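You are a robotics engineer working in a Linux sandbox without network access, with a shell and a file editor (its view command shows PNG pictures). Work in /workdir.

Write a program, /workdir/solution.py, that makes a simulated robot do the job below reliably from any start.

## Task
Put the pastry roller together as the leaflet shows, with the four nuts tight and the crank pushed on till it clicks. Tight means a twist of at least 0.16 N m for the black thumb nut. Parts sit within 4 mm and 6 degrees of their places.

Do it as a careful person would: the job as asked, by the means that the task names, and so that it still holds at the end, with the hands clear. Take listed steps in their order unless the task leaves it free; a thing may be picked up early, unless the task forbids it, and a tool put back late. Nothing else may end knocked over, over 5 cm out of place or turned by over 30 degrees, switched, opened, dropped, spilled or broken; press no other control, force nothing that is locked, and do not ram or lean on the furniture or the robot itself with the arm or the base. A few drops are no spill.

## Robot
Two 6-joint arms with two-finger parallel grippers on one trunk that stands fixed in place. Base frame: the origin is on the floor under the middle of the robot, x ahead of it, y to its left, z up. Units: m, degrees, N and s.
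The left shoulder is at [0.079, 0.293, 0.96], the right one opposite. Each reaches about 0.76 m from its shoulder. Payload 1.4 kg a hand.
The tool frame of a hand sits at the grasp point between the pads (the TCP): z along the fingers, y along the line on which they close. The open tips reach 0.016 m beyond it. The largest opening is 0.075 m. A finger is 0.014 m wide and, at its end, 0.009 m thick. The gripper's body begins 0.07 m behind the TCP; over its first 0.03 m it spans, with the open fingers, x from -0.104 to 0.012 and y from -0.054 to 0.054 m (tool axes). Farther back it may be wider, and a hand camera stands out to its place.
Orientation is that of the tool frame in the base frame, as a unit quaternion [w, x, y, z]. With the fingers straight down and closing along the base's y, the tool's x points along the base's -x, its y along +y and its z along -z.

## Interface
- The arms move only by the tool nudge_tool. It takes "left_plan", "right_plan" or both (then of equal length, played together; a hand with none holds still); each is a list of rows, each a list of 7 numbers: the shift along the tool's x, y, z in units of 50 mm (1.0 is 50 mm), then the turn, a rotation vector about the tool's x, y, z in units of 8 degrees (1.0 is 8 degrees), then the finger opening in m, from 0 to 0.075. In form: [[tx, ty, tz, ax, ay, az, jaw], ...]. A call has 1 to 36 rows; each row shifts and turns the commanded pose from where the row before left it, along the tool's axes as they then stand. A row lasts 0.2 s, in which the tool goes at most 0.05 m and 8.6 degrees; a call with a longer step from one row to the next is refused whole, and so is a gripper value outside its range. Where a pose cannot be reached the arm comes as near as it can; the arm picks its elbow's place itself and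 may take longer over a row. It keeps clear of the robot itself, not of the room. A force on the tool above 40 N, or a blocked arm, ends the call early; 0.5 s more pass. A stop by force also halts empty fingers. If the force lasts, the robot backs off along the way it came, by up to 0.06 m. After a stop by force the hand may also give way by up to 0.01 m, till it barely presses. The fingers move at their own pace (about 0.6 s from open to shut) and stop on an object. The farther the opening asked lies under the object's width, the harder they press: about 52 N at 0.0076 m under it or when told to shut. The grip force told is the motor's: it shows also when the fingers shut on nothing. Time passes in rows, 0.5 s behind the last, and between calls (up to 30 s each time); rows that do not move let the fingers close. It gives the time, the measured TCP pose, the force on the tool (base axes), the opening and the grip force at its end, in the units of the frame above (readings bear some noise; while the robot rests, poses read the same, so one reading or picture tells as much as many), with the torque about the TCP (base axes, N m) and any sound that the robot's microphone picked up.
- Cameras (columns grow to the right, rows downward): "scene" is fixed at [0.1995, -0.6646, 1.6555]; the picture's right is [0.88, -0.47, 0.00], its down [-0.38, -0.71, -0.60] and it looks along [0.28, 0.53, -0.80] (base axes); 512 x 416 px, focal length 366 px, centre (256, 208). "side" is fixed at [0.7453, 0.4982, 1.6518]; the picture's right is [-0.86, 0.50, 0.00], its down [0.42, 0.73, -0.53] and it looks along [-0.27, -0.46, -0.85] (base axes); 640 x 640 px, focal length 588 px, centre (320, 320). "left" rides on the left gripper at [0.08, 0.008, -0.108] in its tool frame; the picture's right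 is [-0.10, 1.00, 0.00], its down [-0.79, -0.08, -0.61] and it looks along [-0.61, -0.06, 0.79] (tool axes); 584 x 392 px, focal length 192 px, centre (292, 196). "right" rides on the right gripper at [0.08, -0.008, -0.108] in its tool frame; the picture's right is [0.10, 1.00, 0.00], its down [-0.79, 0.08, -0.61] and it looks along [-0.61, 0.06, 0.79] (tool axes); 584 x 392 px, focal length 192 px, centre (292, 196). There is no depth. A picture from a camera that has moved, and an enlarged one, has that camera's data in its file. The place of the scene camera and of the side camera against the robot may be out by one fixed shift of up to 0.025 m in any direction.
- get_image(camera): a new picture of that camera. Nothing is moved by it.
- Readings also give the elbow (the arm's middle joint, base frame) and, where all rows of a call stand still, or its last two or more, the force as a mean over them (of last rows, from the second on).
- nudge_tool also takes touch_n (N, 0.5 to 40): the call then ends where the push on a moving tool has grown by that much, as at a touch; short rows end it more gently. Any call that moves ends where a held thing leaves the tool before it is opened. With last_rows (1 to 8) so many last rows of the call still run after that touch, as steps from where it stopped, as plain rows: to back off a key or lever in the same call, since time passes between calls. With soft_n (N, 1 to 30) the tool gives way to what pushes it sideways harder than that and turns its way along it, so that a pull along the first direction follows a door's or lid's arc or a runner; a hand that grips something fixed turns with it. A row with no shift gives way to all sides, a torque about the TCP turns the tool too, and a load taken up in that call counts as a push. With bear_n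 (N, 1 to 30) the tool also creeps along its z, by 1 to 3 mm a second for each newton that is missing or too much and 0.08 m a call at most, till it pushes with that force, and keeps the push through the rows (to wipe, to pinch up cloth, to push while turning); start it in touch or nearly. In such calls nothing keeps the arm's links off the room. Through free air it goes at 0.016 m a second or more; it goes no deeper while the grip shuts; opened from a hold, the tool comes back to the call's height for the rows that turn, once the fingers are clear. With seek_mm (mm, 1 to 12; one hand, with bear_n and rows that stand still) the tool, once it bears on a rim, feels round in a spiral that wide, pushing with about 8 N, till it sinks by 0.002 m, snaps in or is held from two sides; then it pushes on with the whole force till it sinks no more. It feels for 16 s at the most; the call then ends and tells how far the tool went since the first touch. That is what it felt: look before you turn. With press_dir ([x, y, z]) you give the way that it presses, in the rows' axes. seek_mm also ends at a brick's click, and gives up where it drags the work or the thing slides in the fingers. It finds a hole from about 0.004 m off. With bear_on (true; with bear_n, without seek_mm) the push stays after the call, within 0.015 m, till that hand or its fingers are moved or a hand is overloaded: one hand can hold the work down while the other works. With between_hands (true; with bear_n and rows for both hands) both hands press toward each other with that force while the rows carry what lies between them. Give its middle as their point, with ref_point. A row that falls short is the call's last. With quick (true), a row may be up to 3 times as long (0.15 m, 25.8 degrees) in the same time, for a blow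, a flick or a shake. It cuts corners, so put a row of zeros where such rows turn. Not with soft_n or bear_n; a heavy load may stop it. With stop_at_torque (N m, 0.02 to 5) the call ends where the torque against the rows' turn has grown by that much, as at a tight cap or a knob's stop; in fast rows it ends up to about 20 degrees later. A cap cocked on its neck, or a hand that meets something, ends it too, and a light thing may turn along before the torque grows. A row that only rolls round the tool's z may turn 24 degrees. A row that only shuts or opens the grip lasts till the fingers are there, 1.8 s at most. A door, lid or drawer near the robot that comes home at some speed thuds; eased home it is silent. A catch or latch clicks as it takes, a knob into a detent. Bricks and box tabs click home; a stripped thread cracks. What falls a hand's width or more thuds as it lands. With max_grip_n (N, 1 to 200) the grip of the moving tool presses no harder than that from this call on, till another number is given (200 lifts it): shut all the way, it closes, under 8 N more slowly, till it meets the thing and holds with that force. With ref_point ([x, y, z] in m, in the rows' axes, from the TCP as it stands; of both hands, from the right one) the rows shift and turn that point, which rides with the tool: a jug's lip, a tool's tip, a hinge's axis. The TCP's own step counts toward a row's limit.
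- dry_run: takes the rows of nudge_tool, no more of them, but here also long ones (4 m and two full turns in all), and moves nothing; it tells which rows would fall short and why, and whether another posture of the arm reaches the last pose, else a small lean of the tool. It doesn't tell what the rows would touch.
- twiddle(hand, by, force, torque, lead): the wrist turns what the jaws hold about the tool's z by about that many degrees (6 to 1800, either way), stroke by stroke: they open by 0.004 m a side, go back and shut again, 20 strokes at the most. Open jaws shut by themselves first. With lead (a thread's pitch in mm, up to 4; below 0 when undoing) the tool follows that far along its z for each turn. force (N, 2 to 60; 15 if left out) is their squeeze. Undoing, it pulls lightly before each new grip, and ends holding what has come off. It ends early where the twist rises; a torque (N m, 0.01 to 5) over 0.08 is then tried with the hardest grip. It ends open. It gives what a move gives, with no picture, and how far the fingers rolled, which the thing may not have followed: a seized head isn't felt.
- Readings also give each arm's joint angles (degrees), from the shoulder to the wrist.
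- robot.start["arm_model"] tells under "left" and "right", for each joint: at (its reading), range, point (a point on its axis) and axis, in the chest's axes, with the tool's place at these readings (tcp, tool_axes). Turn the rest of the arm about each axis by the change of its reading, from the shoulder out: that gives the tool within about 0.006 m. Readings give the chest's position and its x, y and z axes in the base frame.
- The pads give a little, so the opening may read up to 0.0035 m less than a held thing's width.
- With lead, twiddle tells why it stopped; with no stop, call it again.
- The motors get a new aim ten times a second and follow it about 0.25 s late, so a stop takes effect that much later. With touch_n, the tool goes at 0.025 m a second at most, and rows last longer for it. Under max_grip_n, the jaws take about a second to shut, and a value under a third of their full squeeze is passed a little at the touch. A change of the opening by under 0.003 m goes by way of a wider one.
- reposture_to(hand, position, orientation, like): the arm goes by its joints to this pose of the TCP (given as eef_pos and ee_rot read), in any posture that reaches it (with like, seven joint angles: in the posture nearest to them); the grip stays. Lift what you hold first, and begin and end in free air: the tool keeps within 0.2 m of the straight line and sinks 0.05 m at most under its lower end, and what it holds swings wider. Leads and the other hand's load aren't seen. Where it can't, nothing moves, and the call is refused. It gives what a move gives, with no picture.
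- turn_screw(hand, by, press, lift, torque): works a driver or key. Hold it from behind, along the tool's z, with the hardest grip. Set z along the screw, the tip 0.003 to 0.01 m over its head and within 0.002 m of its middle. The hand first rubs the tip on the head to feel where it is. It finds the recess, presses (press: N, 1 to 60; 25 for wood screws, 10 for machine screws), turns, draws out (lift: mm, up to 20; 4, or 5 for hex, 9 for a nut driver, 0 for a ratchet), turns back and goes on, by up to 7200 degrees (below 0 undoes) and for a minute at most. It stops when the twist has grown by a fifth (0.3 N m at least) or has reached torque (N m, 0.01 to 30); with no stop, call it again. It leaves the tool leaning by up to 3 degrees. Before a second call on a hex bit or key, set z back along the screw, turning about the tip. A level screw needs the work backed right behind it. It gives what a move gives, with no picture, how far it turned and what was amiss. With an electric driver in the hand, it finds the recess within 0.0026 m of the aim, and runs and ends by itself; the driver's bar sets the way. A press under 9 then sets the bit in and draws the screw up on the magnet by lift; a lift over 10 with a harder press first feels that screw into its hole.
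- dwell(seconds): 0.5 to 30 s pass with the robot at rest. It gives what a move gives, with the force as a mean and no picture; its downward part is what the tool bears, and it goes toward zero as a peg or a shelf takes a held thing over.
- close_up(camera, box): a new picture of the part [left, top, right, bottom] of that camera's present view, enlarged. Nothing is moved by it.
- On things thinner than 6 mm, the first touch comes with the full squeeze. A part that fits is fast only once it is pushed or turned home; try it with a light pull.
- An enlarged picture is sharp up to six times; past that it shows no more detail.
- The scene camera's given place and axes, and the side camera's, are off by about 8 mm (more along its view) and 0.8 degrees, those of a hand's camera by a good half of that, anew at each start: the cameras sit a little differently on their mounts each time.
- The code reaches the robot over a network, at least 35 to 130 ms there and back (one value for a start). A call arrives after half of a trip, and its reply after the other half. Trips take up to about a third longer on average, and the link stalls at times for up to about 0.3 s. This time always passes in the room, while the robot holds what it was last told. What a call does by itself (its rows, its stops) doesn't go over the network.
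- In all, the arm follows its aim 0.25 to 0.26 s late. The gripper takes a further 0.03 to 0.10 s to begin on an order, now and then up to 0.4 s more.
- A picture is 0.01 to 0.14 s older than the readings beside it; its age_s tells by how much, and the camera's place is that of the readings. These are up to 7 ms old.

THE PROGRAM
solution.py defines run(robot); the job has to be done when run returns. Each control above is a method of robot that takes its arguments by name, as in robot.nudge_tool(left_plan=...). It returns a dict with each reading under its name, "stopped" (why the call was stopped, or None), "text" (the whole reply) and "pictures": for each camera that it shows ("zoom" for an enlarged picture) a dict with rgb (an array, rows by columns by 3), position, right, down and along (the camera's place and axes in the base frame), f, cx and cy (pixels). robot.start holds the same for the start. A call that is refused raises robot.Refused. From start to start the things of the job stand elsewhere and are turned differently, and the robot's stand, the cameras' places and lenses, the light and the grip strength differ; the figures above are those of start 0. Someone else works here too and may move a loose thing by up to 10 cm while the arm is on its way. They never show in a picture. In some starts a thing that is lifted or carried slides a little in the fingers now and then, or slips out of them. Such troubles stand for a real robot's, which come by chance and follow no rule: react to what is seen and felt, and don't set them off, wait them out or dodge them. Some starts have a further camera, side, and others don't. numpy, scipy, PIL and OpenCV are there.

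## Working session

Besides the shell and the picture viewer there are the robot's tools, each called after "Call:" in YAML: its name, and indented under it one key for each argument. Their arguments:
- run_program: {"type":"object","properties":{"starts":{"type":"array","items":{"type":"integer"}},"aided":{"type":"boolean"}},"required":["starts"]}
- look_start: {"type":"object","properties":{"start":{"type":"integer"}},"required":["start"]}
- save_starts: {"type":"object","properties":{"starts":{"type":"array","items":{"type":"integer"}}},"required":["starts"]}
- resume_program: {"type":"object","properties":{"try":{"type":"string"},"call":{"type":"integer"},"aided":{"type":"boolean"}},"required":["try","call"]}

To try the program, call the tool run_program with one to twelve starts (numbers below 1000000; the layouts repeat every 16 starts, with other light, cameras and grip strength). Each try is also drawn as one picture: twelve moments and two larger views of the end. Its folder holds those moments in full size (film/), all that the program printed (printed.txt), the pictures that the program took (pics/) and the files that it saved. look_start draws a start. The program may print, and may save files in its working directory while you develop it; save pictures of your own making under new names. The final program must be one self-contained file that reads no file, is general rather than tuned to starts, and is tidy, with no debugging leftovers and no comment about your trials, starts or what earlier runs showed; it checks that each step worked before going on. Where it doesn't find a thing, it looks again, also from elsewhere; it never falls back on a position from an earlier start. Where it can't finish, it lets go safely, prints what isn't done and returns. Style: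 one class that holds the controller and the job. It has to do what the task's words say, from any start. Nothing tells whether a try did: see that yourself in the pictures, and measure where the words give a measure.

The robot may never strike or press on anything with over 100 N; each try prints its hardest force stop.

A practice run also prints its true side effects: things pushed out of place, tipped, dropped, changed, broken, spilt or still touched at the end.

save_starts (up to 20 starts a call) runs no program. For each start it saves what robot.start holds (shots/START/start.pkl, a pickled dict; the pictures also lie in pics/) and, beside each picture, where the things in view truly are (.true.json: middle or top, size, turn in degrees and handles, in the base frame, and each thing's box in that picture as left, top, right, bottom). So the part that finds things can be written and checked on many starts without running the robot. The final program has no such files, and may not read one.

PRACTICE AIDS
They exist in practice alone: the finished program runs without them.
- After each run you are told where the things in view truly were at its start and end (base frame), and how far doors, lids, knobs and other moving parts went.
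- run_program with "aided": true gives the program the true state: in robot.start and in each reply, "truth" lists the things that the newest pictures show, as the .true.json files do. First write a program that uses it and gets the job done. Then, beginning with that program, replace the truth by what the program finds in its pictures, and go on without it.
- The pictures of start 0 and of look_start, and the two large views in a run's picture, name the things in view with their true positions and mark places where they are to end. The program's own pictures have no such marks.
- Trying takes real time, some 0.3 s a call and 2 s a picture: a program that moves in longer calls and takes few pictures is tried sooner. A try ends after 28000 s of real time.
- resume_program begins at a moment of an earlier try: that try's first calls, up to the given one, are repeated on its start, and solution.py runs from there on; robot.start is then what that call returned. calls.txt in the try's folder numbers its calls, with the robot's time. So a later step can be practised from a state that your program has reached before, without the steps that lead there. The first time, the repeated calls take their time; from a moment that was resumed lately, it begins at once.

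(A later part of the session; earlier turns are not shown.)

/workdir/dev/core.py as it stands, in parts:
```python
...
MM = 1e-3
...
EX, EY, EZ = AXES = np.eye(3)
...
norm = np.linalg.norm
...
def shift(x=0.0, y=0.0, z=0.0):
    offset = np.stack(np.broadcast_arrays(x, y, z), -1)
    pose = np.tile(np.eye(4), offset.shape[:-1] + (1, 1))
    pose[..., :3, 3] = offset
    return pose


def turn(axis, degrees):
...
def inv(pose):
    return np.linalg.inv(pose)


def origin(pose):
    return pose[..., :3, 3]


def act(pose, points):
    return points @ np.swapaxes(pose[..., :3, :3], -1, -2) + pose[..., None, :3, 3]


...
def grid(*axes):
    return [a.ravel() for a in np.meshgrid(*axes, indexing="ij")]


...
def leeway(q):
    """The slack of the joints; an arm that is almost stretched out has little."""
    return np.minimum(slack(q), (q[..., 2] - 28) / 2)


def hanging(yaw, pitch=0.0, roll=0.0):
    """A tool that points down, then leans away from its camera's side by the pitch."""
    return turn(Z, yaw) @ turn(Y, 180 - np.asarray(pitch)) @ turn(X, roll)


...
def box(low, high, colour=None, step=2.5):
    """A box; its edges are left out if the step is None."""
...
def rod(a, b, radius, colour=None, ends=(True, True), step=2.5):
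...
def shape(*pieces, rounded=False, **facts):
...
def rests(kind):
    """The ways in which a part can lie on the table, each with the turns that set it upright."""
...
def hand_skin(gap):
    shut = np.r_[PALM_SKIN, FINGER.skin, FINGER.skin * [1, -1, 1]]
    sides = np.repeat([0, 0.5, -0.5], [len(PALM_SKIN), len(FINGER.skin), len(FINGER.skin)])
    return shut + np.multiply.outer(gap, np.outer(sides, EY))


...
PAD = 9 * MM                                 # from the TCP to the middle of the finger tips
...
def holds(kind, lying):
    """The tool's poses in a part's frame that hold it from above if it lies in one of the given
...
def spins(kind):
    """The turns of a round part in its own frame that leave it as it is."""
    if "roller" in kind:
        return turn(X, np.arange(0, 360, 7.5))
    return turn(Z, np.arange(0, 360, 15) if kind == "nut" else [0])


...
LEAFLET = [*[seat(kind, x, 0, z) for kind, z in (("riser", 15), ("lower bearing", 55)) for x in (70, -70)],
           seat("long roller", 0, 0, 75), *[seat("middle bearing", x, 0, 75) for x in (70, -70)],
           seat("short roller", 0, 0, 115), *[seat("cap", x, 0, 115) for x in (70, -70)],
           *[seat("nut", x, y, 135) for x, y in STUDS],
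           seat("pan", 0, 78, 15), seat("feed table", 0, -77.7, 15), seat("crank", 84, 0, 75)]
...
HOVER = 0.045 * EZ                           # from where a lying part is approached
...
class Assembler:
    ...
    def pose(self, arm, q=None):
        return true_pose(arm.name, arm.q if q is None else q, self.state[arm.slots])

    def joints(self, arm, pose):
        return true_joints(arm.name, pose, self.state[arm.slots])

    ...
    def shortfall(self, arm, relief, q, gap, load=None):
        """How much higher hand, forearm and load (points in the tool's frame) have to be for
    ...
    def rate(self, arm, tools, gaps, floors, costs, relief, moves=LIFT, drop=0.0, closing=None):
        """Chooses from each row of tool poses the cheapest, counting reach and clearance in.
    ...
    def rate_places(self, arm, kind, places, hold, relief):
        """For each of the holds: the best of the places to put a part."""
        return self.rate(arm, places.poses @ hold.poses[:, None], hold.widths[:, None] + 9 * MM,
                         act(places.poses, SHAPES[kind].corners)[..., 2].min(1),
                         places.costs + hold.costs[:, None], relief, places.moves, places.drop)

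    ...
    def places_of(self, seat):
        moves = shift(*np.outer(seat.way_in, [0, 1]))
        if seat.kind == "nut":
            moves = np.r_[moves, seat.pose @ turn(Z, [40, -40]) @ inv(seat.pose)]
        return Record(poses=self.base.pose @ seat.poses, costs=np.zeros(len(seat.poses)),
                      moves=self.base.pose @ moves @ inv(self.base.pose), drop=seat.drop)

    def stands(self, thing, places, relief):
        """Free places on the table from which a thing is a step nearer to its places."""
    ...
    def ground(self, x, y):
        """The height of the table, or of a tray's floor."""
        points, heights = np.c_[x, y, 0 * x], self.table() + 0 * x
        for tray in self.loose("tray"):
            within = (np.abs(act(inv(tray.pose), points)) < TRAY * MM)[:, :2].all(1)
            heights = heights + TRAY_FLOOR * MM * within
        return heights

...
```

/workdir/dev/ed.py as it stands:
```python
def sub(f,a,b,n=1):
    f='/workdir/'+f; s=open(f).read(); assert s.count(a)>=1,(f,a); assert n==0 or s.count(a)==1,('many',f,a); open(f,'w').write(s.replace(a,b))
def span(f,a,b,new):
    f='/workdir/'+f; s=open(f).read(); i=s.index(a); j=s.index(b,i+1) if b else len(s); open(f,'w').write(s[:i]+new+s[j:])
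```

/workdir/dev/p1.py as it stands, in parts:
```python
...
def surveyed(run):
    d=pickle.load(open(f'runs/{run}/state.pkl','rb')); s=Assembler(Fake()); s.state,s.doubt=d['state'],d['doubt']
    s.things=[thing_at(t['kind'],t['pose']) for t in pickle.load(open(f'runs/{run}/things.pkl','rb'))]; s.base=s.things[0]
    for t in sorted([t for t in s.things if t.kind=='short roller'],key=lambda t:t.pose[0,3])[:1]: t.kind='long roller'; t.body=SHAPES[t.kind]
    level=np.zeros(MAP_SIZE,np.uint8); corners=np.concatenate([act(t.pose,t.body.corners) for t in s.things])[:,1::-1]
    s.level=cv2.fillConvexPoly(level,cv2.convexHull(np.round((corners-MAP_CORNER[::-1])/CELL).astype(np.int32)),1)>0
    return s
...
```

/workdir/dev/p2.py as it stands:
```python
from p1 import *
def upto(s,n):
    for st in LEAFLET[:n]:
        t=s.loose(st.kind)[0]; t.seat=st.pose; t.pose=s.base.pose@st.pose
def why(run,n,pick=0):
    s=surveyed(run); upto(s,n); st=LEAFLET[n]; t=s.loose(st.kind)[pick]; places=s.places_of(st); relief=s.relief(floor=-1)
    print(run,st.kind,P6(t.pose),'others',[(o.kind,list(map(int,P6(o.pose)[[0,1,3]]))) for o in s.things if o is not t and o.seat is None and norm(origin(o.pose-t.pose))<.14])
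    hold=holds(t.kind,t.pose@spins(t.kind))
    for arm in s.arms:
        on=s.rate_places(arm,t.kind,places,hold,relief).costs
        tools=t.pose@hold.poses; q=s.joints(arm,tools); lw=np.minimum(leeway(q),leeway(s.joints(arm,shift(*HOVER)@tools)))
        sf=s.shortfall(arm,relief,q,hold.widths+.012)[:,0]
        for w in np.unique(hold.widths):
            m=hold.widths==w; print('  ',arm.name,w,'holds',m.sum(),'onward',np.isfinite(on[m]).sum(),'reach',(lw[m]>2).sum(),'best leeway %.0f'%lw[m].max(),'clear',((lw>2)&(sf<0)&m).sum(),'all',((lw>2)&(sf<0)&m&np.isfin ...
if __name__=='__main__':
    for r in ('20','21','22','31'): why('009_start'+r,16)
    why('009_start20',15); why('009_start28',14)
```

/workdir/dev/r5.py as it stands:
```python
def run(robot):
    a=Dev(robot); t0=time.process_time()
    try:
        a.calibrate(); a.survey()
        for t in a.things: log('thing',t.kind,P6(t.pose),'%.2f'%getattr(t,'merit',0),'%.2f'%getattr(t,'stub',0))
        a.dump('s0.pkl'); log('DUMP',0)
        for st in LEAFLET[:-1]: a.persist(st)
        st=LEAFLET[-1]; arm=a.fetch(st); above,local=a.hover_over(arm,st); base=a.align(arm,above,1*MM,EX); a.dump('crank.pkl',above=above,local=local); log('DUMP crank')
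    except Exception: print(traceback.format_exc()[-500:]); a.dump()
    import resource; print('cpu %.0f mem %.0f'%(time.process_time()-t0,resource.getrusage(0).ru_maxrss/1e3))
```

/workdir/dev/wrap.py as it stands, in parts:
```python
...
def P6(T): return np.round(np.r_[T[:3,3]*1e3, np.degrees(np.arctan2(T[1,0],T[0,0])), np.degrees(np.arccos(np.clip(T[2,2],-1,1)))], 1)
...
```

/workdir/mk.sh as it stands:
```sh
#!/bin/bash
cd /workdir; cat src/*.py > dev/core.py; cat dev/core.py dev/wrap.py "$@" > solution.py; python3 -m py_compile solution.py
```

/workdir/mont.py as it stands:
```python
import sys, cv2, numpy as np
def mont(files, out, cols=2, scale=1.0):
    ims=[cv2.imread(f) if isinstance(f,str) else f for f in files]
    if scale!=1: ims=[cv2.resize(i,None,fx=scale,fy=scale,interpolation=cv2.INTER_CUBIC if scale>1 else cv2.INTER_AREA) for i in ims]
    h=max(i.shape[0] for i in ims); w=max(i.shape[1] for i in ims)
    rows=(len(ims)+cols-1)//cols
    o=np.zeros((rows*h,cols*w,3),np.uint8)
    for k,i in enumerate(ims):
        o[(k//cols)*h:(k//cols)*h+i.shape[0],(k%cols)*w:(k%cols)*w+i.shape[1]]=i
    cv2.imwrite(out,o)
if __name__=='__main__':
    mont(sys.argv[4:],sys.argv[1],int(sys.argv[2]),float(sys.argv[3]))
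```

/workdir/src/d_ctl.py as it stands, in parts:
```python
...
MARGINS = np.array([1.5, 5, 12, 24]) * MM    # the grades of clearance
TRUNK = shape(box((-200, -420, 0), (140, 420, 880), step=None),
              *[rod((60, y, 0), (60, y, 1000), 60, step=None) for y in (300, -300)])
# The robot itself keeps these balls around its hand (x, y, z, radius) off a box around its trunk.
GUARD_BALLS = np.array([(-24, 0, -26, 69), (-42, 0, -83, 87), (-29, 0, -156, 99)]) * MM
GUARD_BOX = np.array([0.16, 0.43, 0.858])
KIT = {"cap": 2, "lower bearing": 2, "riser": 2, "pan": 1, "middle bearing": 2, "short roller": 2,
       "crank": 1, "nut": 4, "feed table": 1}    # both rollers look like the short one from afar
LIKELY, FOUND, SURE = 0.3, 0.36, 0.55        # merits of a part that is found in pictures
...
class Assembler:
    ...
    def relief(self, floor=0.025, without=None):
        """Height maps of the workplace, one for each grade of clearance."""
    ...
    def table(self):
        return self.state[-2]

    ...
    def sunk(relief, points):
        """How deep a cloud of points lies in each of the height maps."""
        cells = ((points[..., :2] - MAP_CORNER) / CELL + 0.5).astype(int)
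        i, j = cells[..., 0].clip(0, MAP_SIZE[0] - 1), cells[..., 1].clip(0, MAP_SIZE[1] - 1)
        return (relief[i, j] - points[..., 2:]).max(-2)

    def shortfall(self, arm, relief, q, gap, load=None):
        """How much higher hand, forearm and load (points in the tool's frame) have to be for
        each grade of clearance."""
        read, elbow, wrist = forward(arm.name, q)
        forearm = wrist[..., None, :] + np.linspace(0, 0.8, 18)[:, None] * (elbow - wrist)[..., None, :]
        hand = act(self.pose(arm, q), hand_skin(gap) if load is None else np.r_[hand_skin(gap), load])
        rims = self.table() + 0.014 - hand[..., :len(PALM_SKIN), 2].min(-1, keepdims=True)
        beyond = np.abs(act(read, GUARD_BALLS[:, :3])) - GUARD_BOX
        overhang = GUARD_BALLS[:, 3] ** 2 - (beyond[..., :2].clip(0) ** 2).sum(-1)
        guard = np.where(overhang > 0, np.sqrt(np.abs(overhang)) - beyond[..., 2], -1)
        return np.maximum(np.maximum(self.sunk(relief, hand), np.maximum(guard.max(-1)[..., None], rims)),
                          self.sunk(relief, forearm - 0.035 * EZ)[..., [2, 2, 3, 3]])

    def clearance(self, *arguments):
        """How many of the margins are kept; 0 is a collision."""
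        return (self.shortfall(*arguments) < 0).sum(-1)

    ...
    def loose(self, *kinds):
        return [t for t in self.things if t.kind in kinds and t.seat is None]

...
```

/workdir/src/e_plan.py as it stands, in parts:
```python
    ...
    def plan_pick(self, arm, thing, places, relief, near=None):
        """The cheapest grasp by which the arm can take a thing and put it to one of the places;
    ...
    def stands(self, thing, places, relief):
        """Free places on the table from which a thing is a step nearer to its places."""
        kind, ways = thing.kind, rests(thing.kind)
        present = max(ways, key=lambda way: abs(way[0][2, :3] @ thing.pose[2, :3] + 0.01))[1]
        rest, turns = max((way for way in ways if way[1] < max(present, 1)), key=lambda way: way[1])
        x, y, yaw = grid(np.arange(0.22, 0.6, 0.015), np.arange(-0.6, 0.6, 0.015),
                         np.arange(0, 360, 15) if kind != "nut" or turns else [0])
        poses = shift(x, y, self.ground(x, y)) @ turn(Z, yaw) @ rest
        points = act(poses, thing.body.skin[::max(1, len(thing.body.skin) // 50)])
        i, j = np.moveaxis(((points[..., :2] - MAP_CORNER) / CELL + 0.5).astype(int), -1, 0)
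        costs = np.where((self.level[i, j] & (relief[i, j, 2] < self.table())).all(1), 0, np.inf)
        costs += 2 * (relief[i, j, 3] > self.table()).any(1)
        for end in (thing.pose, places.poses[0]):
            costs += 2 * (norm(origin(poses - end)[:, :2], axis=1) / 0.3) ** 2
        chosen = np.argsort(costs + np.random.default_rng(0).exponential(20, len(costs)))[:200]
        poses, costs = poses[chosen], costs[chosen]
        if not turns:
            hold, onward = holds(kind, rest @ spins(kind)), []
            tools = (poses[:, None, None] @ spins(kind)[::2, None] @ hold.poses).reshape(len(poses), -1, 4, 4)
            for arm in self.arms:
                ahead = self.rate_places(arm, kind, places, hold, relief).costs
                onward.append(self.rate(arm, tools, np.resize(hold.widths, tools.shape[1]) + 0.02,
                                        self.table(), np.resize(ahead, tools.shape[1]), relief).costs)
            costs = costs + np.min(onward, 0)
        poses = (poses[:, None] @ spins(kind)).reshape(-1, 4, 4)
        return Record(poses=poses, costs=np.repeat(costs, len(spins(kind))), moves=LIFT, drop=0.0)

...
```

```bash
cd /workdir && export OMP_NUM_THREADS=1 && python3 - <<'E'
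import sys; sys.path[:0]=['dev']
from ed import *
span('src/d_ctl.py','TRUNK = shape','KIT =','''TRUNK = shape(box((-200, -420, 0), (140, 420, 880), step=None),
              *[rod((60, y, 0), (60, y, 1000), 75, step=None) for y in (300, -300)])
# The robot itself keeps these balls around its hand (x, y, z, radius) off a box around its trunk.
GUARD_BALLS = np.array([(x, y * side, z, radius) for side in (1, -1) for x, y, z, radius in (
    (2, 56, -32, 41), (-15, 38, -87, 55), (-116, 63, -66, 30), (87, 6, -147, 42))]) * MM
GUARD_BOX = np.array([0.132, 0.42, 0.87])
''')
span('src/d_ctl.py','        overhang = GUARD','    def clearance','''        overhang = (GUARD_BALLS[:, 3:] + MARGINS) ** 2 - (beyond[..., :2].clip(0) ** 2).sum(-1)[..., None]
        guard = np.where(overhang > 0, np.sqrt(np.abs(overhang)) - beyond[..., 2:], -1).max(-2)
        return np.maximum(np.maximum(self.sunk(relief, hand), np.maximum(guard, rims)),
                          self.sunk(relief, forearm - 0.035 * EZ)[..., [2, 2, 3, 3]])

''')
E
./mk.sh dev/r5.py; python3 dev/p1.py 10 009_start{25,28}
cat > dev/p4.py <<'E'
from p2 import *
s=surveyed('009_start31'); upto(s,16); st=LEAFLET[16]; thing=s.loose('crank')[0]; places=s.places_of(st); relief=s.relief(floor=-1); kind='crank'
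rest=rests(kind)[0][0]; hold=holds(kind,rest@spins(kind)); arm=s.arms[0]
ahead=s.rate_places(arm,kind,places,hold,relief).costs; print(np.isfinite(ahead).sum())
x,y,yaw=grid([.35],[0,.1,.2],np.arange(0,360,30)); poses=shift(x,y,s.ground(x,y))@turn(Z,yaw)@rest
tools=(poses[:,None,None]@spins(kind)[::2,None]@hold.poses).reshape(len(poses),-1,4,4)
print(s.rate(arm,tools,np.resize(hold.widths,tools.shape[1])+.02,s.table(),np.resize(ahead,tools.shape[1]),relief).costs)
print(act(rest,thing.body.corners)[:,2].min(), rest)
E
python3 dev/p4.py
```

```text
start25 16s base [ 360.8 -251.5   93.1] nut: R2/s0/t1/w28 t0 210 l105@30 r210@0 | nut: R2/s0/t1/w28 t0 210 l54@30 r210@0 | nut: L6/s0/t0/w28 R2/s0/t0/w28 t0 210 l0@0 r210@0 | nut: NOPLAN[[197, -201, -1]] | pan: R3/s0/t2/w3 t0 | feed: R3/s0/t16/w54 t15 | cran: R5/s0/t9/w22 t11
start28 7s base [311.7 -61.4  81. ] nut: L2/s0/t0/w28 t0 210 l210@0 r210@0 | nut: L2/s0/t0/w28 t0 210 l210@0 r210@0 | nut: L5/s0/t16/w28 t15 210 l210@10 r210@0 | nut: L8/s0/t16/w28 t15 87 l147@20 r210@0 | pan: R15/s0/t15/w54 t15 | feed: R3/s0/t14/w54 t15 | cran: R3/s0/t8/w22 t11
5
[ 8.64  8.64  8.64   inf   inf   inf   inf 15.64   inf   inf 10.06  8.65  8.64  8.64  8.64 12.17   inf   inf   inf  8.64  8.64  8.64  8.64  8.64  8.64  8.64  8.64  8.64   inf   inf   inf 11.83  8.64
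  8.64  8.64  8.64]
0.0006811465095538198 [[ 1.    0.    0.    0.  ]
 [ 0.    1.    0.03  0.  ]
 [ 0.   -0.03  1.    0.01]
 [ 0.    0.    0.    1.  ]]
```

```bash
cd /workdir && export OMP_NUM_THREADS=1 && python3 - <<'E'
import sys; sys.path[:0]=['dev']
from ed import *
sub('src/e_plan.py','costs + np.random.default_rng(0).exponential(20, len(costs))','costs - np.random.default_rng(0).gumbel(0, 2.5, len(costs))')
E
./mk.sh dev/r5.py; python3 dev/p1.py 16 009_start31
cat > dev/p4.py <<'E'
from p2 import *
s=surveyed('009_start25'); t=min(s.loose('nut'),key=lambda t:t.pose[0,3]); st=LEAFLET[10]; places=s.places_of(st)
for built in (0,1):
  if built: upto(s,10)
  relief=s.relief(floor=-1)
  yaw,pitch,roll=grid(np.arange(-180,180,7.5),np.arange(-45,46,7.5),np.arange(-24,25,8))
  tools=shift(*origin(t.pose))@shift(z=.014)@hanging(yaw,pitch,roll)@shift(z=-PAD)
  for arm in s.arms:
    q=s.joints(arm,tools); m=np.flatnonzero(leeway(q)>2); sf=s.shortfall(arm,relief,q[m],.04)[:,0]
    for k in np.argsort(sf)[:3]: print(built,arm.name,yaw[m[k]],pitch[m[k]],roll[m[k]],'sf %.1f'%(sf[k]*1e3),(sf<0).sum())
    print(s.plan_pick(arm,t,places,relief).cost)
s=surveyed('009_start28'); upto(s,14); st=LEAFLET[14]; places=s.places_of(st); relief=s.relief(floor=-1); t=s.loose('pan')[0]; hold=holds('pan',t.pose[None])
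for arm in s.arms:
  tools=(places.poses[:,None]@hold.poses).reshape(-1,4,4); w=np.tile(hold.widths,2); q=s.joints(arm,tools); lw=leeway(q); sf=s.shortfall(arm,relief,q,w+.009)[:,0]
  for k in sorted(np.flatnonzero(lw>2),key=lambda k:sf[k])[:4]: print(arm.name,'seat w',w[k],P6(tools[k]),'lw %.0f sf %.1f'%(lw[k],sf[k]*1e3), 'relief %.1f'%(s.sunk(relief,act(tools[k],hand_skin(w[k]+.009)))[0]*1e3))
E
python3 dev/p4.py
```

```text
start31 3s base [ 394.5 -237.7  175.3] cran: R23/s0/t14/w20 L9/s0/t2/w22 t23
0 left -120.0 37.5 16 sf -3.1 5
0 left -127.5 37.5 16 sf -2.3 5
0 left 15.0 -22.5 8 sf -1.4 5
inf
0 right 15.0 -22.5 8 sf -1.4 3
0 right 22.5 -22.5 0 sf -0.7 3
0 right 7.5 -22.5 8 sf -0.1 3
inf
1 left -120.0 37.5 16 sf -3.1 2
1 left -127.5 37.5 16 sf -2.3 2
1 left -112.5 37.5 24 sf 0.5 2
inf
1 right -22.5 -22.5 -16 sf 6.7 0
1 right -22.5 -15.0 -8 sf 13.3 0
1 right 15.0 -7.5 0 sf 14.4 0
inf
left seat w 0.054 [238.1 -27.2 783.9  81.  165. ] lw 41 sf 33.1 relief 33.1
left seat w 0.054 [238.1 -27.2 783.9  81.  165. ] lw 41 sf 33.1 relief 33.1
left seat w 0.003 [263.3 -31.1 783.9  81.  165. ] lw 39 sf 35.4 relief 35.4
left seat w 0.003 [263.3 -31.1 783.9  81.  165. ] lw 39 sf 35.4 relief 35.4
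right seat w 0.054 [231.2 -71.3 783.9 -99.  165. ] lw 38 sf 33.1 relief 33.1
right seat w 0.054 [231.2 -71.3 783.9 -99.  165. ] lw 38 sf 33.1 relief 33.1
right seat w 0.003 [256.4 -75.3 783.9 -99.  165. ] lw 41 sf 35.4 relief 35.4
right seat w 0.003 [256.4 -75.3 783.9 -99.  165. ] lw 41 sf 35.4 relief 35.4
```

```bash
cd /workdir && export OMP_NUM_THREADS=1 && python3 - <<'E'
import sys; sys.path[:0]=['dev']
from ed import *
sub('src/d_ctl.py','(140, 420, 880)','(140, 420, 850)')
E
./mk.sh dev/r5.py; python3 dev/p1.py 10 009_start25;  python3 dev/p1.py 0 009_start{29,31,23}
```

```text
start25 11s base [ 360.8 -251.5   93.1] nut: R2/s0/t1/w28 t0 210 l105@30 r210@0 | nut: R2/s0/t1/w28 t0 210 l54@30 r210@0 | nut: R8/s0/t7/w28 t7 210 l0@0 r210@0 | nut: L6/s0/t0/w28 R2/s0/t0/w28 t0 210 l0@0 r210@0 | pan: R3/s0/t2/w3 t0 | feed: R3/s0/t16/w54 t15 | cran: R5/s0/t9/w22 t11
start29 30s base [ 418.3 -181.6   27.9] rise: L11/s0/t45/w22 t45 | rise: L14/s15/t37/w22 t38 | lowe: R4/s0/t1/w22 t0 | lowe: R4/s0/t8/w22 t8 | long: R1/s0/t15/w39 t15 | midd: R8/s0/t38/w22 t38 | midd: L7/s0/t38/w22 t38 | shor: R0/s0/t0/w39 t0 | cap: R8/s0/t16/w22 t15 | cap: R19/s8/t24/w22 t22 | nut: R3/s0/t7/w28 t8 210 l0@0 r210@0 | nut: L7/s0/t1/w28 R3/s0/t8/w28 t8 210 l0@0 r210@0 | nut: L11/s0/t36/w28 t38 105 l81@30 r210@0 | nut: L6/s0/t1/w28 R2/s0/t0/w28 t0 210 l0@0 r210@0 | pan: R3/s0/t2/w3 t0 | feed: R3/s0/t21/w54 t23 | cran: R9/s0/t16/w22 t17
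start31 32s base [ 394.5 -237.7  175.3] rise: R9/s0/t16/w22 t15 | rise: R11/s0/t45/w22 t45 | lowe: L15/s0/t38/w22 t38 | lowe: NOPLAN[[700, 67, -3]] | long: R8/s0/t0/w39 R3/s0/t23/w39 t24 | midd: L8/s0/t45/w22 t45 | midd: L5/s0/t8/w22 R2/s0/t0/w22 t0 | shor: R6/s0/t10/w39 t7 | cap: R12/s0/t30/w22 t30 | cap: R13/s8/t12/w22 t7 | nut: R2/s0/t0/w28 t0 210 l0@0 r210@0 | nut: R2/s0/t0/w28 t0 210 l72@30 r210@0 | nut: R3/s0/t0/w28 t0 210 l0@0 r210@0 | nut: L6/s0/t0/w28 R2/s0/t0/w28 t0 210 l0@0 r210@0 | pan: R11/s8/t25/w3 t23 | feed: R3/s0/t23/w54 t23 | cran: R18/s0/t14/w20 R13/s0/t23/w22 t31
start23 13s base [ 333.3 -150.5  -83.9] rise: R7/s0/t2/w22 t0 | rise: R8/s0/t15/w22 t15 | lowe: R7/s0/t15/w22 t15 | lowe: L5/s0/t15/w22 t15 | long: R7/s0/t16/w39 t21 | midd: R12/s16/t18/w22 t7 | midd: L3/s0/t23/w22 t23 | shor: R2/s0/t8/w39 t0 | cap: R7/s0/t23/w22 t23 | cap: L10/s15/t16/w22 t15 | nut: R2/s0/t1/w28 t0 210 l0@0 r210@0 | nut: R2/s0/t0/w28 t0 210 l24@30 r210@0 | nut: L5/s0/t15/w28 t15 168 l186@10 r210@0 | nut: L5/s0/t8/w28 t8 210 l210@10 r210@0 | pan: R3/s0/t2/w3 t0 | feed: R3/s0/t15/w54 t15 | cran: R2/s0/t2/w22 t0
```

```bash
cd /workdir && export OMP_NUM_THREADS=1 && cat > dev/p4.py <<'E'
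from p2 import *
s=surveyed('009_start31'); upto(s,2); t=max(s.loose('lower bearing'),key=lambda t:t.pose[0,3]); st=LEAFLET[3]; places=s.places_of(st); relief=s.relief(floor=-1)
print(P6(t.pose),s.far,[(o.kind,list(map(int,P6(o.pose)[[0,1,3]]))) for o in s.things if o is not t and o.seat is None and norm(origin(o.pose-t.pose))<.2])
yaw,pitch,roll=grid(np.arange(-180,180,7.5),np.arange(-52.5,53,7.5),np.arange(-40,41,8))
for off in (0,28,-28):
  tools=shift(*act(t.pose,[[0,off*MM,.012]])[0])@hanging(yaw,pitch,roll)@shift(z=-PAD)
  for arm in s.arms:
    q=s.joints(arm,tools); lw=np.minimum(leeway(q),leeway(s.joints(arm,shift(*HOVER)@tools))); m=np.flatnonzero(lw>2)
    if not len(m): continue
    sf=s.shortfall(arm,relief,q[m],.055)[:,0]; m=m[sf<0]
    y=(inv(t.pose)@tools[m])[:,:3,1]; ask=np.degrees(np.arctan2(np.abs(y[:,1]),np.abs(y[:,0]))); ro=np.degrees(np.arcsin(np.abs(y[:,2])))
    for k in np.argsort(ask/5+ro/2)[:3]: print(off,arm.name,yaw[m[k]],pitch[m[k]],roll[m[k]],'askew %.0f roll %.0f lw %.0f'%(ask[k],ro[k],lw[m[k]]))
S=s.stands(t,places,relief); print(np.isfinite(S.costs).sum(),[s.plan_pick(a,t,P,relief).cost for a in s.arms for P in (places,S)])
E
python3 dev/p4.py
```

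```text
[700.9  67.9 742.4  -3.3   2.3] 0.7141347442163893 [('cap', [561, 42, 1]), ('middle bearing', [638, 220, 33])]
0 left 90.0 7.5 40 askew 3 roll 37 lw 3
0 left -112.5 15.0 -40 askew 7 roll 36 lw 3
0 left 90.0 0.0 40 askew 3 roll 38 lw 7
28 left 97.5 -7.5 32 askew 15 roll 29 lw 2
28 left -105.0 15.0 -40 askew 1 roll 36 lw 7
28 left -97.5 7.5 -40 askew 2 roll 37 lw 3
-28 left 82.5 -7.5 40 askew 2 roll 37 lw 6
-28 left 90.0 0.0 40 askew 3 roll 38 lw 3
-28 left 82.5 0.0 40 askew 4 roll 38 lw 3
186 [inf, np.float64(inf), np.float64(inf), np.float64(inf)]
```

```bash
cd /workdir && ./mk.sh dev/r5.py; free -m
```

```text
               total        used        free      shared  buff/cache   available
Mem:            3987         354        3552          13         301        3632
Swap:              0           0           0
```

Call:
run_program:
  starts: [28,19,22,29]

```text
start 28: the program ran to its end; ended at 989 s after 562 calls; force stops 0; side effects: pr upper0 is still touched; picture: runs/032_start28/film.png
truly, at the start (base frame, m): pastry roller base middle [0.314, -0.067, 0.812], turned 80.0 degrees; riser block middle [0.341, 0.169, 0.764], turned 53.0 degrees; riser block middle [0.235, 0.353, 0.764], turned -105.0 degrees; lower bearing middle [0.34, 0.235, 0.754], turned -90.0 degrees; lower bearing middle [0.206, 0.097, 0.75], turned -121.0 degrees; middle bearing middle [0.246, 0.163, 0.764], turned 73.0 degrees; middle bearing middle [0.308, 0.493, 0.76], turned -109.0 degrees; bearing cap middle [0.454, 0.384, 0.754], turned -89.0 degrees; bearing cap middle [0.541, -0.02, 0.75], turned 15.0 degrees; long drive roller middle [0.236, -0.367, 0.767], turned 180.0 degrees; short top roller middle [0.311, -0.358, 0.767],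 turned 180.0 degrees; feed table middle [0.508, -0.275, 0.789], turned 3.0 degrees; flour pan middle [0.39, -0.305, 0.757], turned -90.0 degrees; black thumb nut middle [0.435, 0.337, 0.753], turned -102.0 degrees; black thumb nut middle [0.282, 0.292, 0.753], turned -168.0 degrees; black thumb nut middle [0.224, 0.423, 0.749], turned 77.0 degrees
truly, at the end (base frame, m): pastry roller base middle [0.314, -0.067, 0.812], turned 80.0 degrees; riser block middle [0.302, -0.137, 0.776], turned 80.0 degrees; riser block middle [0.326, 0.001, 0.776], turned -100.0 degrees; lower bearing middle [0.325, 0.003, 0.806], turned -100.0 degrees; lower bearing middle [0.301, -0.136, 0.806], turned -100.0 degrees; middle bearing middle [0.326, 0.002, 0.853], turned 80.0 degrees; middle bearing middle [0.301, -0.136, 0.836], turned -100.0 degrees; bearing cap middle [0.298, -0.133, 0.908], turned -100.0 degrees; bearing cap middle [0.326, 0.001, 0.884], turned 80.0 degrees; long drive roller middle [0.314, -0.063, 0.816], turned -10.0 degrees; short top roller middle [0.313, -0.075, 0.865], turned 28.0 degrees; feed table middle [0.508, -0.275, 0.789], turned 3.0 degrees; flour pan middle [0.39, -0.305, 0.757], turned -90.0 degrees; black thumb nut middle [0.436, 0.334, 0.753], turned -103.0 degrees; black thumb nut middle [0.283, 0.29, 0.753], turned -168.0 degrees; black thumb nut middle [0.224, 0.423, 0.749], turned 77.0 degrees
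[141] the lower bearing is not where it was
[218] the base is not where it was
[235] the base is not where it was
[256] the base is not where it was
[278] the base is not where it was
[299] the base is not where it was
[321] the base is not where it was
[380] the fingers did not close on the cap
[395] the fingers did not close on the cap
[427] the base is not where it was
[456] the base is not where it was
[477] the base is not where it was
[498] the base is not where it was
[519] the base is not where it was
[541] the base is not where it was
, in install
    self.insert(self.fetch(seat), seat)
    ~~~~~~~~~~~^^^^^^^^^^^^^^^^^^^^^^^^
  File "solution.py", line 1661, in insert
    base = self.align(arm, above, (1 if seat.kind in BLOCKS else 1.7) * MM, seat.way_in)
  File "solution.py", line 1607, in align
    _, base = self.view_machine(arm)
              ~~~~~~~~~~~~~~~~~^^^^^
  File "solution.py", line 1601, in view_machine
    raise Setback("the base is not where it was", self.base)
<run_path>.Setback: the base is not where it was

cpu 154 mem 577

start 19: the program ran to its end; ended at 1553 s after 754 calls; force stops 0; side effects: none; picture: runs/032_start19/film.png
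truly, at the start (base frame, m): pastry roller base middle [0.352, -0.164, 0.812], turned -93.0 degrees; riser block middle [0.397, 0.264, 0.764], turned 96.0 degrees; riser block middle [0.387, 0.063, 0.764], turned -94.0 degrees; lower bearing middle [0.349, 0.167, 0.754], turned 174.0 degrees; lower bearing middle [0.507, 0.365, 0.75], turned 137.0 degrees; middle bearing middle [0.597, -0.067, 0.76], turned -24.0 degrees; middle bearing middle [0.414, 0.167, 0.764], turned 99.0 degrees; bearing cap middle [0.493, 0.12, 0.754], turned 160.0 degrees; bearing cap middle [0.548, -0.218, 0.75], turned 175.0 degrees; long drive roller middle [0.286, -0.467, 0.767], turned 180.0 degrees; short top roller middle [0.361, -0.458, 0.767], turned 180.0 degrees; feed table middle [0.554, -0.425, 0.789], turned 2.0 degrees; flour pan middle [0.44, -0.405, 0.757], turned -90.0 degrees; black thumb nut middle [0.488, 0.261, 0.753], turned -9.0 degrees; black thumb nut middle [0.266, 0.201, 0.753], turned 145.0 degrees; black thumb nut middle [0.625, 0.1, 0.749], turned 77.0 degrees
truly, at the end (base frame, m): pastry roller base middle [0.352, -0.164, 0.812], turned -93.0 degrees; riser block middle [0.356, -0.094, 0.776], turned 87.0 degrees; riser block middle [0.348, -0.234, 0.776], turned -94.0 degrees; lower bearing middle [0.348, -0.234, 0.806], turned 87.0 degrees; lower bearing middle [0.356, -0.094, 0.806], turned 87.0 degrees; middle bearing middle [0.348, -0.234, 0.836], turned -93.0 degrees; middle bearing middle [0.356, -0.095, 0.836], turned 87.0 degrees; bearing cap middle [0.356, -0.094, 0.866], turned 86.0 degrees; bearing cap middle [0.348, -0.233, 0.866], turned -93.0 degrees; long drive roller middle [0.352, -0.167, 0.816], turned 177.0 degrees; short top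 roller middle [0.352, -0.158, 0.856], turned 177.0 degrees; feed table middle [0.274, -0.158, 0.803], turned 87.0 degrees; flour pan middle [0.428, -0.169, 0.769], turned 87.0 degrees; black thumb nut middle [0.329, -0.092, 0.885], turned -132.0 degrees; black thumb nut middle [0.32, -0.232, 0.885], turned -31.0 degrees; black thumb nut middle [0.384, -0.096, 0.885], turned 61.0 degrees
[114] the fingers did not close on the lower bearing
[213] the middle bearing is not where it was
ap %.0f'%(plan.cost,plan.skew,plan.gap*1e3),'tool',P6(plan.tool),'grip',S6(untwist(inv(plan.grip)))[:3]); super().pick(plan)
                                                                                                                                                                           ~~~~~~~~~~~~^^^^^^
  File "solution.py", line 1552, in pick
    raise Setback(f"the fingers did not close on the {plan.thing.kind}", plan.thing)
<run_path>.Setback: the fingers did not close on the crank

cpu 101 mem 693

start 22: the program ran to its end; ended at 1076 s after 538 calls; force stops 0; side effects: pr nut2 is still touched; picture: runs/032_start22/film.png
truly, at the start (base frame, m): pastry roller base middle [0.439, -0.108, 0.812], turned -86.0 degrees; riser block middle [0.397, 0.407, 0.76], turned -105.0 degrees; riser block middle [0.602, 0.434, 0.76], turned -67.0 degrees; lower bearing middle [0.444, 0.19, 0.754], turned -4.0 degrees; lower bearing middle [0.451, 0.044, 0.75], turned -117.0 degrees; middle bearing middle [0.707, 0.125, 0.76], turned 3.0 degrees; middle bearing middle [0.514, 0.236, 0.764], turned -98.0 degrees; bearing cap middle [0.524, 0.124, 0.754], turned 177.0 degrees; bearing cap middle [0.627, 0.006, 0.75], turned 13.0 degrees; long drive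 roller middle [0.386, -0.417, 0.767], turned 180.0 degrees; short top roller middle [0.461, -0.408, 0.767], turned 180.0 degrees; feed table middle [0.609, -0.334, 0.791], turned 178.0 degrees; flour pan middle [0.634, -0.202, 0.753], turned 54.0 degrees; black thumb nut middle [0.568, 0.289, 0.753], turned 9.0 degrees; black thumb nut middle [0.646, 0.172, 0.753], turned 150.0 degrees; black thumb nut middle [0.589, 0.184, 0.753], turned 68.0 degrees
truly, at the end (base frame, m): pastry roller base middle [0.439, -0.108, 0.812], turned -86.0 degrees; riser block middle [0.445, -0.177, 0.776], turned -86.0 degrees; riser block middle [0.434, -0.037, 0.776], turned -86.0 degrees; lower bearing middle [0.434, -0.038, 0.806], turned 94.0 degrees; lower bearing middle [0.444, -0.177, 0.806], turned 94.0 degrees; middle bearing middle [0.434, -0.038, 0.836], turned 94.0 degrees; middle bearing middle [0.444, -0.177, 0.836], turned -86.0 degrees; bearing cap middle [0.445, -0.177, 0.866], turned 94.0 degrees; bearing cap middle [0.434, -0.038, 0.866], turned 94.0 degrees; long drive roller middle [0.44, -0.108, 0.816], turned -176.0 degrees; short top roller middle [0.439, -0.099, 0.856], turned -176.0 degrees; feed table middle [0.609, -0.334, 0.791], turned 178.0 degrees; flour pan middle [0.634, -0.202, 0.753], turned 54.0 degrees; black thumb nut middle [0.416, -0.18, 0.885], turned -44.0 degrees; black thumb nut middle [0.646, 0.172, 0.753], turned 150.0 degrees; black thumb nut middle [0.589, 0.184, 0.794], turned 66.0 degrees
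[538] there is no room to put the nut down
[538] there is no room to put the nut down
[538] there is no room to put the nut down
[538] there is no room to put the nut down
[538] there is no room to put the nut down
ETBACK',e); print('[%d]'%SPY[0].n,e); s.dump('back%d.pkl'%SPY[0].n); super().recover(e,seat)
                                                                               ~~~~~~~~~~~~~~~^^^^^^^^
  File "solution.py", line 1786, in recover
    self.set_down(arm, self.places_of(seat))
    ~~~~~~~~~~~~~^^^^^^^^^^^^^^^^^^^^^^^^^^^
  File "solution.py", line 1568, in set_down
    raise Setback(f"there is no room to put the {thing.kind} down")
<run_path>.Setback: there is no room to put the nut down

cpu 123 mem 633

start 29: the program ran to its end; ended at 749 s after 419 calls; force stops 0; side effects: none; picture: runs/032_start29/film.png
truly, at the start (base frame, m): pastry roller base middle [0.417, -0.18, 0.812], turned 28.0 degrees; riser block middle [0.391, 0.168, 0.764], turned 124.0 degrees; riser block middle [0.564, 0.33, 0.76], turned 9.0 degrees; lower bearing middle [0.396, 0.047, 0.754], turned -141.0 degrees; lower bearing middle [0.292, 0.11, 0.754], turned 14.0 degrees; middle bearing middle [0.492, 0.108, 0.764], turned 173.0 degrees; middle bearing middle [0.502, 0.205, 0.764], turned -90.0 degrees; bearing cap middle [0.61, -0.224, 0.75], turned 168.0 degrees; bearing cap middle [0.599, -0.025, 0.75], turned -175.0 degrees; long drive roller middle [0.274, -0.524, 0.767], turned -179.0 degrees; short top roller middle [0.349, -0.513, 0.767], turned -179.0 degrees; feed table middle [0.552, -0.4, 0.789], turned 28.0 degrees; flour pan middle [0.427, -0.458, 0.757], turned -89.0 degrees; black thumb nut middle [0.351, 0.302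, 0.749], turned 10.0 degrees; black thumb nut middle [0.233, -0.142, 0.749], turned -140.0 degrees; black thumb nut middle [0.26, 0.291, 0.749], turned -103.0 degrees
truly, at the end (base frame, m): pastry roller base middle [0.417, -0.18, 0.812], turned 28.0 degrees; riser block middle [0.479, -0.148, 0.776], turned 28.0 degrees; riser block middle [0.355, -0.214, 0.776], turned 28.0 degrees; lower bearing middle [0.479, -0.147, 0.806], turned -152.0 degrees; lower bearing middle [0.356, -0.212, 0.806], turned -152.0 degrees; middle bearing middle [0.492, 0.108, 0.764], turned 173.0 degrees; middle bearing middle [0.502, 0.205, 0.764], turned -90.0 degrees; bearing cap middle [0.61, -0.224, 0.75], turned 168.0 degrees; bearing cap middle [0.599, -0.025, 0.75], turned -175.0 degrees; long drive roller middle [0.425, -0.176, 0.834], turned -62.0 degrees; short top roller middle [0.349, -0.513, 0.767], turned -179.0 degrees; feed table middle [0.552, -0.4, 0.789], turned 28.0 degrees; flour pan middle [0.427, -0.458, 0.757], turned -89.0 degrees; black thumb nut middle [0.351, 0.302, 0.749], turned 10.0 degrees; black thumb nut middle [0.233, -0.142, 0.749], turned -140.0 degrees; black thumb nut middle [0.26, 0.291, 0.749], turned -103.0 degrees
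[180] the long roller is not on the base
[301] no grasp for the long roller is within reach
[419] no grasp for the long roller is within reach
[419] no grasp for the long roller is within reach
[419] no grasp for the long roller is within reach
MP',k+1)
                                                                         ~~~~~~~~~~~~~~~^^^^^^
  File "solution.py", line 1811, in install
    self.insert(self.fetch(seat), seat)
                ~~~~~~~~~~^^^^^^
  File "solution.py", line 1583, in fetch
    plan = self.approach(things, self.places_of(seat))
  File "solution.py", line 1537, in approach
    raise Setback(f"no grasp for the {things[0].kind} is within reach")
<run_path>.Setback: no grasp for the long roller is within reach

cpu 309 mem 686
```

```bash
cd /workdir; awk -F'[][ ]' '$2>=150 && $2<=240' runs/032_start28/log.txt | cut -c1-190 | head -90
```

```text
[155 266] search long roller 3 [ 237.2 -362.   771.5  -89.1    1.1] 0.58
[155 266] REFIND long roller [ 240.4 -361.5  766.6   90.5    0.7] -> [ 237.7 -362.1  773.6  -89.3    1.6] 
[155 266] STEP 3 lower bearing
[158 276] sight lower bearing pic 158 merit 0.80 score 0.80 share 1.00 moved [-2.   0.  -2.7 -1.4 -0.9  0.3] 
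[158 276] sight middle bearing pic 158 merit 0.76 score 0.76 share 1.00 moved [-1.8  1.9  0.3  0.5 -0.9 -0.6] 
[158 276] PICK lower bearing right cost 13.4 skew 15 gap 48 tool [212.3  93.4 769.5 134.9 179.4] grip [  0.  -14.   30.5]
[160 279]   settle 0 [-0.3  0.4 -0.8 -0.   0.1  0.1] -> [-0.3  0.4 -0.8 -0.   0.1  0.1]
[163 282] inspect lower bearing pic 163 merit 0.78 score 0.78 share 1.00 gap 21.4 moved [ 0.9  0.1 -0.6  0.1 -0.1 -0.3] 
[165 287] inspect lower bearing pic 165 merit 0.85 score 0.85 share 0.96 gap 21.4 moved [-0.   0.1 -0.3 -0.1  0.6 -0.2] 
[166 287] base right pic 166 score 0.54 share 0.72 innov [-0.1  0.5  2.1  0.2  0.2  0. ] -> [312.48 -60.72 738.62  81.08] 
[168 289]   settle 2 [-3.6  1.  -6.7 -1.8 -0.6  0. ] -> [ 0.1  0.6  1.4  0.   0.1 -0. ]
[169 289] inspect lower bearing pic 169 merit 0.86 score 0.86 share 0.95 gap 21.4 moved [ 0.  -0.   0.  -0.1  0.   0. ] 
[170 289] base right pic 170 score 0.53 share 0.73 innov [-1.2  1.2  0.5  0.2  0.3  0.1] -> [312.77 -60.55 738.9   81.13] 
[175 297] base right pic 175 score 0.54 share 0.91 innov [-0.6 -0.6  0.3 -0.1  0.1 -0.4] -> [312.8  -60.58 738.92  81.07] 
[175 297] SEATED lower bearing [ 0.1  0.  -0.2 -0.6 -0.   0.2] merits [0.85 0.79 0.62 0.42 0.31 0.42]
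[175 297] DUMP 4
[175 297] STEP 4 long roller
[178 303] sight long roller pic 178 merit 0.70 score 0.70 share 1.00 moved [ 1.1  2.6 -6.1 -0.1 -0.1 -0. ] 
[178 303] sight short roller pic 178 merit 0.61 score 0.61 share 0.84 moved [ 3.2 -1.2 -2.7 -0.  -1.7 -0.4] 
[178 303] PICK long roller right cost 2.1 skew 0 gap 59 tool [ 241.2 -342.8  775.6   92.9  161.6] grip [-20.3   1.1   8.6]
[181 307]   settle 1 [ 0.7 -1.5  0.1  0.  -0.1  0.2] -> [-1.6  3.5 -0.3 -0.1  0.1  0.1]
[184 310] inspect long roller pic 184 merit 0.59 score 0.59 share 1.00 gap 38.3 moved [ 1.5 -0.   1.  -0.   0.2 -0.1] 
[186 318] inspect long roller pic 186 merit 0.58 score 0.58 share 1.00 gap 38.3 moved [-0.   0.  -0.1 -0.   0.5 -0.1] 
[187 318] base right pic 187 score 0.62 share 0.57 innov [ 2.6  1.4  0.1 -0.1 -0.3  0.1] -> [312.16 -60.83 738.55  81.05] 
[189 320]   settle 2 [ 5.4 -1.2 -3.  -0.8  2.9  0.2] -> [-1.1 -0.7 -1.4  0.3 -0.5  0. ]
[190 320] inspect long roller pic 190 merit 0.54 score 0.54 share 1.00 gap 38.3 moved [-0.1 -0.1 -0.   0.  -0.1  0.1] 
[191 320] base right pic 191 score 0.51 share 0.58 innov [ 2.1  1.1  0.1  0.1 -0.3  0.3] -> [312.   -60.84 738.38  81.12] 
[196 328] base right pic 196 score 0.59 share 0.73 innov [ 0.4 -0.2 -0.3  0.  -0.1 -0.2] -> [311.97 -60.83 738.34  81.06] 
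[196 328] SEATED long roller [ 1.1  0.8  1.4 -0.  -1.   0.1] merits [0.58]
[196 328] DUMP 5
[196 328] STEP 5 middle bearing
[200 340] sight middle bearing pic 200 merit 0.71 score 0.78 share 1.00 moved [ 3.8 -1.5 -1.  -0.2 -0.4  0.5] 
[200 340] PICK middle bearing left cost 2.0 skew 0 gap 42 tool [242.2 170.4 783.5 164.1 179.4] grip [ 0.  0. 41.]
[203 344]   settle 1 [-2.2 -0.4  0.7  0.1 -0.2 -0.2] -> [ 1.9 -0.3  1.3 -0.1  0.3  0.1]
[206 347] inspect middle bearing pic 206 merit 0.69 score 0.78 share 0.87 gap 21.3 moved [-2.1  0.4 -0.8  0.8 -0.4  0.2] 
[208 350] inspect middle bearing pic 208 merit 0.70 score 0.78 share 0.88 gap 21.3 moved [ 0.2  0.  -0.3  0.1  0.2  0.2] 
[209 350] base left pic 209 score 0.47 share 0.71 innov [-1.2  0.1  0.7 -0.2  0.2 -0.2] -> [311.85 -60.9  738.17  81.02] 
[211 352]   settle 2 [  0.2   1.4 -10.6   0.1   0.2  -0.1] -> [ 0.7  0.1  1.1 -0.   0.4  0. ]
[212 352] inspect middle bearing pic 212 merit 0.72 score 0.80 share 0.88 gap 21.3 moved [ 0.  -0.  -0.1  0.  -0.   0. ] 
[213 352] base left pic 213 score 0.45 share 0.71 innov [-0.3  0.6 -0.5 -0.  -0.1 -0.1] -> [311.72 -61.02 738.05  80.98] 
[218 360] base left pic 218 score 0.37 share 0.87 innov [ 1.4 -1.6 -0.4 -0.1 -0.2  0.2] -> [311.72 -61.02 738.05  80.98] FAILED
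[218 360] SETBACK the base is not where it was
[222 367] base right pic 222 score 0.60 share 0.91 innov [ 1.3 -5.3 -0.1 -0.1 -0.  -2.1] -> [311.14 -59.41 738.03  80.96] 
[222 367] STEP 5 middle bearing
[222 367] DUMP 6
[222 367] STEP 6 middle bearing
[226 377] sight middle bearing pic 226 merit 0.66 score 0.66 share 1.00 moved [ 0.6 -5.1 -1.8 -0.3  1.2 -0.8] 
[226 377] PICK middle bearing left cost 4.6 skew 0 gap 42 tool [299.3 500.7 784.2 161.2 156.8] grip [ 0.   3.4 43.8]
[229 381]   settle 1 [-1.4  0.1 -0.9 -0.1 -0.2  0.3] -> [ 1.5 -1.1  0.7  0.3  0.2 -0.3]
[232 384] inspect middle bearing pic 232 merit 0.68 score 0.74 share 0.87 gap 21.5 moved [-0.2  0.1 -3.3 -0.1  0.1  0.7] 
[234 391] inspect middle bearing pic 234 merit 0.67 score 0.74 share 0.87 gap 21.5 moved [ 0.7  0.3 -0.9  0.3  0.4  0.2] 
[235 391] base left pic 235 score 0.37 share 0.63 innov [-1.7 -2.4  1.  -0.2  0.3 -0.2] -> [311.14 -59.41 738.03  80.96] FAILED
[235 391] SETBACK the base is not where it was
[239 400] base right pic 239 score 0.61 share 0.90 innov [ 1.5 -5.5 -0.2 -0.1 -0.  -2. ] -> [311.   -59.27 737.98  81.09] 
```

```bash
cd /workdir && awk -F'[][ ]' '$2>=128 && $2<=155' runs/032_start28/log.txt | cut -c1-190 | head -40; ls runs/032_start28/*.jpg | tr '\n' ' ' | sed 's/runs.032_start28.//g'; cat dev/sh.py; python3 dev/sh.py 032_start28 213 218 235 141
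```

```text
[130 217]   settle 4 [-0.6 -0.2 -9.2 -0.2 -0.3 -0. ] -> [ 0.7 -1.   0.6 -0.1 -0.   0.1]
[131 217] inspect lower bearing pic 131 merit 0.79 score 0.79 share 0.87 gap 21.8 moved [ 0. -0. -0.  0. -0. -0.] 
[132 217] base left pic 132 score 0.45 share 0.77 innov [-0.5  0.6  0.2 -0.1 -0.  -0.2] -> [311.54 -61.56 738.88  80.94] 
[137 224] base left pic 137 score 0.48 share 0.97 innov [ 1.3 -1.5  0.4 -0.2  0.1  0.3] -> [311.68 -61.21 739.03  81.  ] 
[137 224] SEATED lower bearing [-0.1  0.4  0.5 -0.6  0.7 -0.3] merits [0.67 0.65 0.63 0.55 0.37 0.38]
[137 224] DUMP 3
[137 224] STEP 3 lower bearing
[141 238] sight lower bearing pic 141 merit 0.31 score 0.40 share 1.00 moved [-2.3 -0.5 -2.4 -0.4 -0.1 -0.2] FAILED
[141 238] SETBACK the lower bearing is not where it was
[148 253] search lower bearing 3 [200.7 102.2 737.9  60.6   1.4] 0.66
[148 253] REFIND lower bearing [201.8 103.  741.5  60.    0.1] -> [201.5 102.3 741.7  59.5   1.3] 
[155 266] search long roller 3 [ 237.2 -362.   771.5  -89.1    1.1] 0.58
[155 266] REFIND long roller [ 240.4 -361.5  766.6   90.5    0.7] -> [ 237.7 -362.1  773.6  -89.3    1.6] 
[155 266] STEP 3 lower bearing
o0060_sight.jpg o0062_sight.jpg o0066_sight.jpg o0072_hand.jpg o0074_hand.jpg o0078_hand.jpg o0084_seat.jpg o0093_seat.jpg o0096_sight.jpg o0101_hand.jpg o0103_hand.jpg o0109_hand.jpg o0115_seat.jpg o0118_sight.jpg o0123_hand.jpg o0125_hand.jpg o0126_base.jpg o0131_hand.jpg o0132_base.jpg o0137_base.jpg o0137_seat.jpg o0141_sight.jpg o0158_sight.jpg o0163_hand.jpg o0165_hand.jpg o0169_hand.jpg o0175_seat.jpg o0178_sight.jpg o0184_hand.jpg o0186_hand.jpg o0190_hand.jpg o0196_seat.jpg o0200_sight.jpg o0206_hand.jpg o0208_hand.jpg o0209_base.jpg o0212_hand.jpg o0213_base.jpg o0218_base.jpg o0226_sight.jpg o0232_hand.jpg o0234_hand.jpg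 o0235_base.jpg o0245_sight.jpg o0248_sight.jpg o0253_hand.jpg o0255_hand.jpg o0256_base.jpg o0266_sight.jpg o0270_sight.jpg o0275_hand.jpg o0277_hand.jpg o0278_base.jpg o0288_sight.jpg o0291_sight.jpg o0296_hand.jpg o0298_hand.jpg o0299_base.jpg o0309_sight.jpg o0313_sight.jpg o0318_hand.jpg o0320_hand.jpg o0321_base.jpg o0329_sight.jpg o0332_sight.jpg o0338_hand.jpg o0340_hand.jpg o0341_base.jpg o0346_hand.jpg o0347_base.jpg o0352_base.jpg o0352_seat.jpg o0355_sight.jpg o0360_hand.jpg o0362_hand.jpg o0365_hand.jpg o0371_seat.jpg o0375_sight.jpg o0389_sight.jpg o0404_sight.jpg o0410_hand.jpg o0412_hand.jpg o0413_base.jpg o0415_hand.jpg o0416_base.jpg o0421_hand.jpg o0422_base.jpg o0427_base.jpg o0435_sight.jpg o0440_hand.jpg o0445_sight.jpg o0448_sight.jpg o0453_hand.jpg o0455_hand.jpg o0456_base.jpg o0466_sight.jpg o0469_sight.jpg o0474_hand.jpg o0476_hand.jpg o0477_base.jpg o0487_sight.jpg o0490_sight.jpg o0495_hand.jpg o0497_hand.jpg o0498_base.jpg o0508_sight.jpg o0511_sight.jpg o0516_hand.jpg o0518_hand.jpg o0519_base.jpg o0529_sight.jpg o0532_sight.jpg o0538_hand.jpg o0540_hand.jpg o0541_base.jpg o0551_sight.jpg o0554_sight.jpg o0559_hand.jpg o0561_hand.jpg o0562_base.jpg import sys,glob,cv2; sys.path.insert(0,'.')
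from mont import mont
run=sys.argv[1]; ims=[]
for n in sys.argv[2:]:
    for f in sorted(glob.glob(f'runs/{run}/o{int(n):04d}*.jpg'))[:1]:
        im=cv2.imread(f); cv2.putText(im,n,(5,20),0,.6,(0,255,255),2); ims.append(im)
mont(ims,'v/a.png',3,1 if len(ims)<=3 else .85)
```

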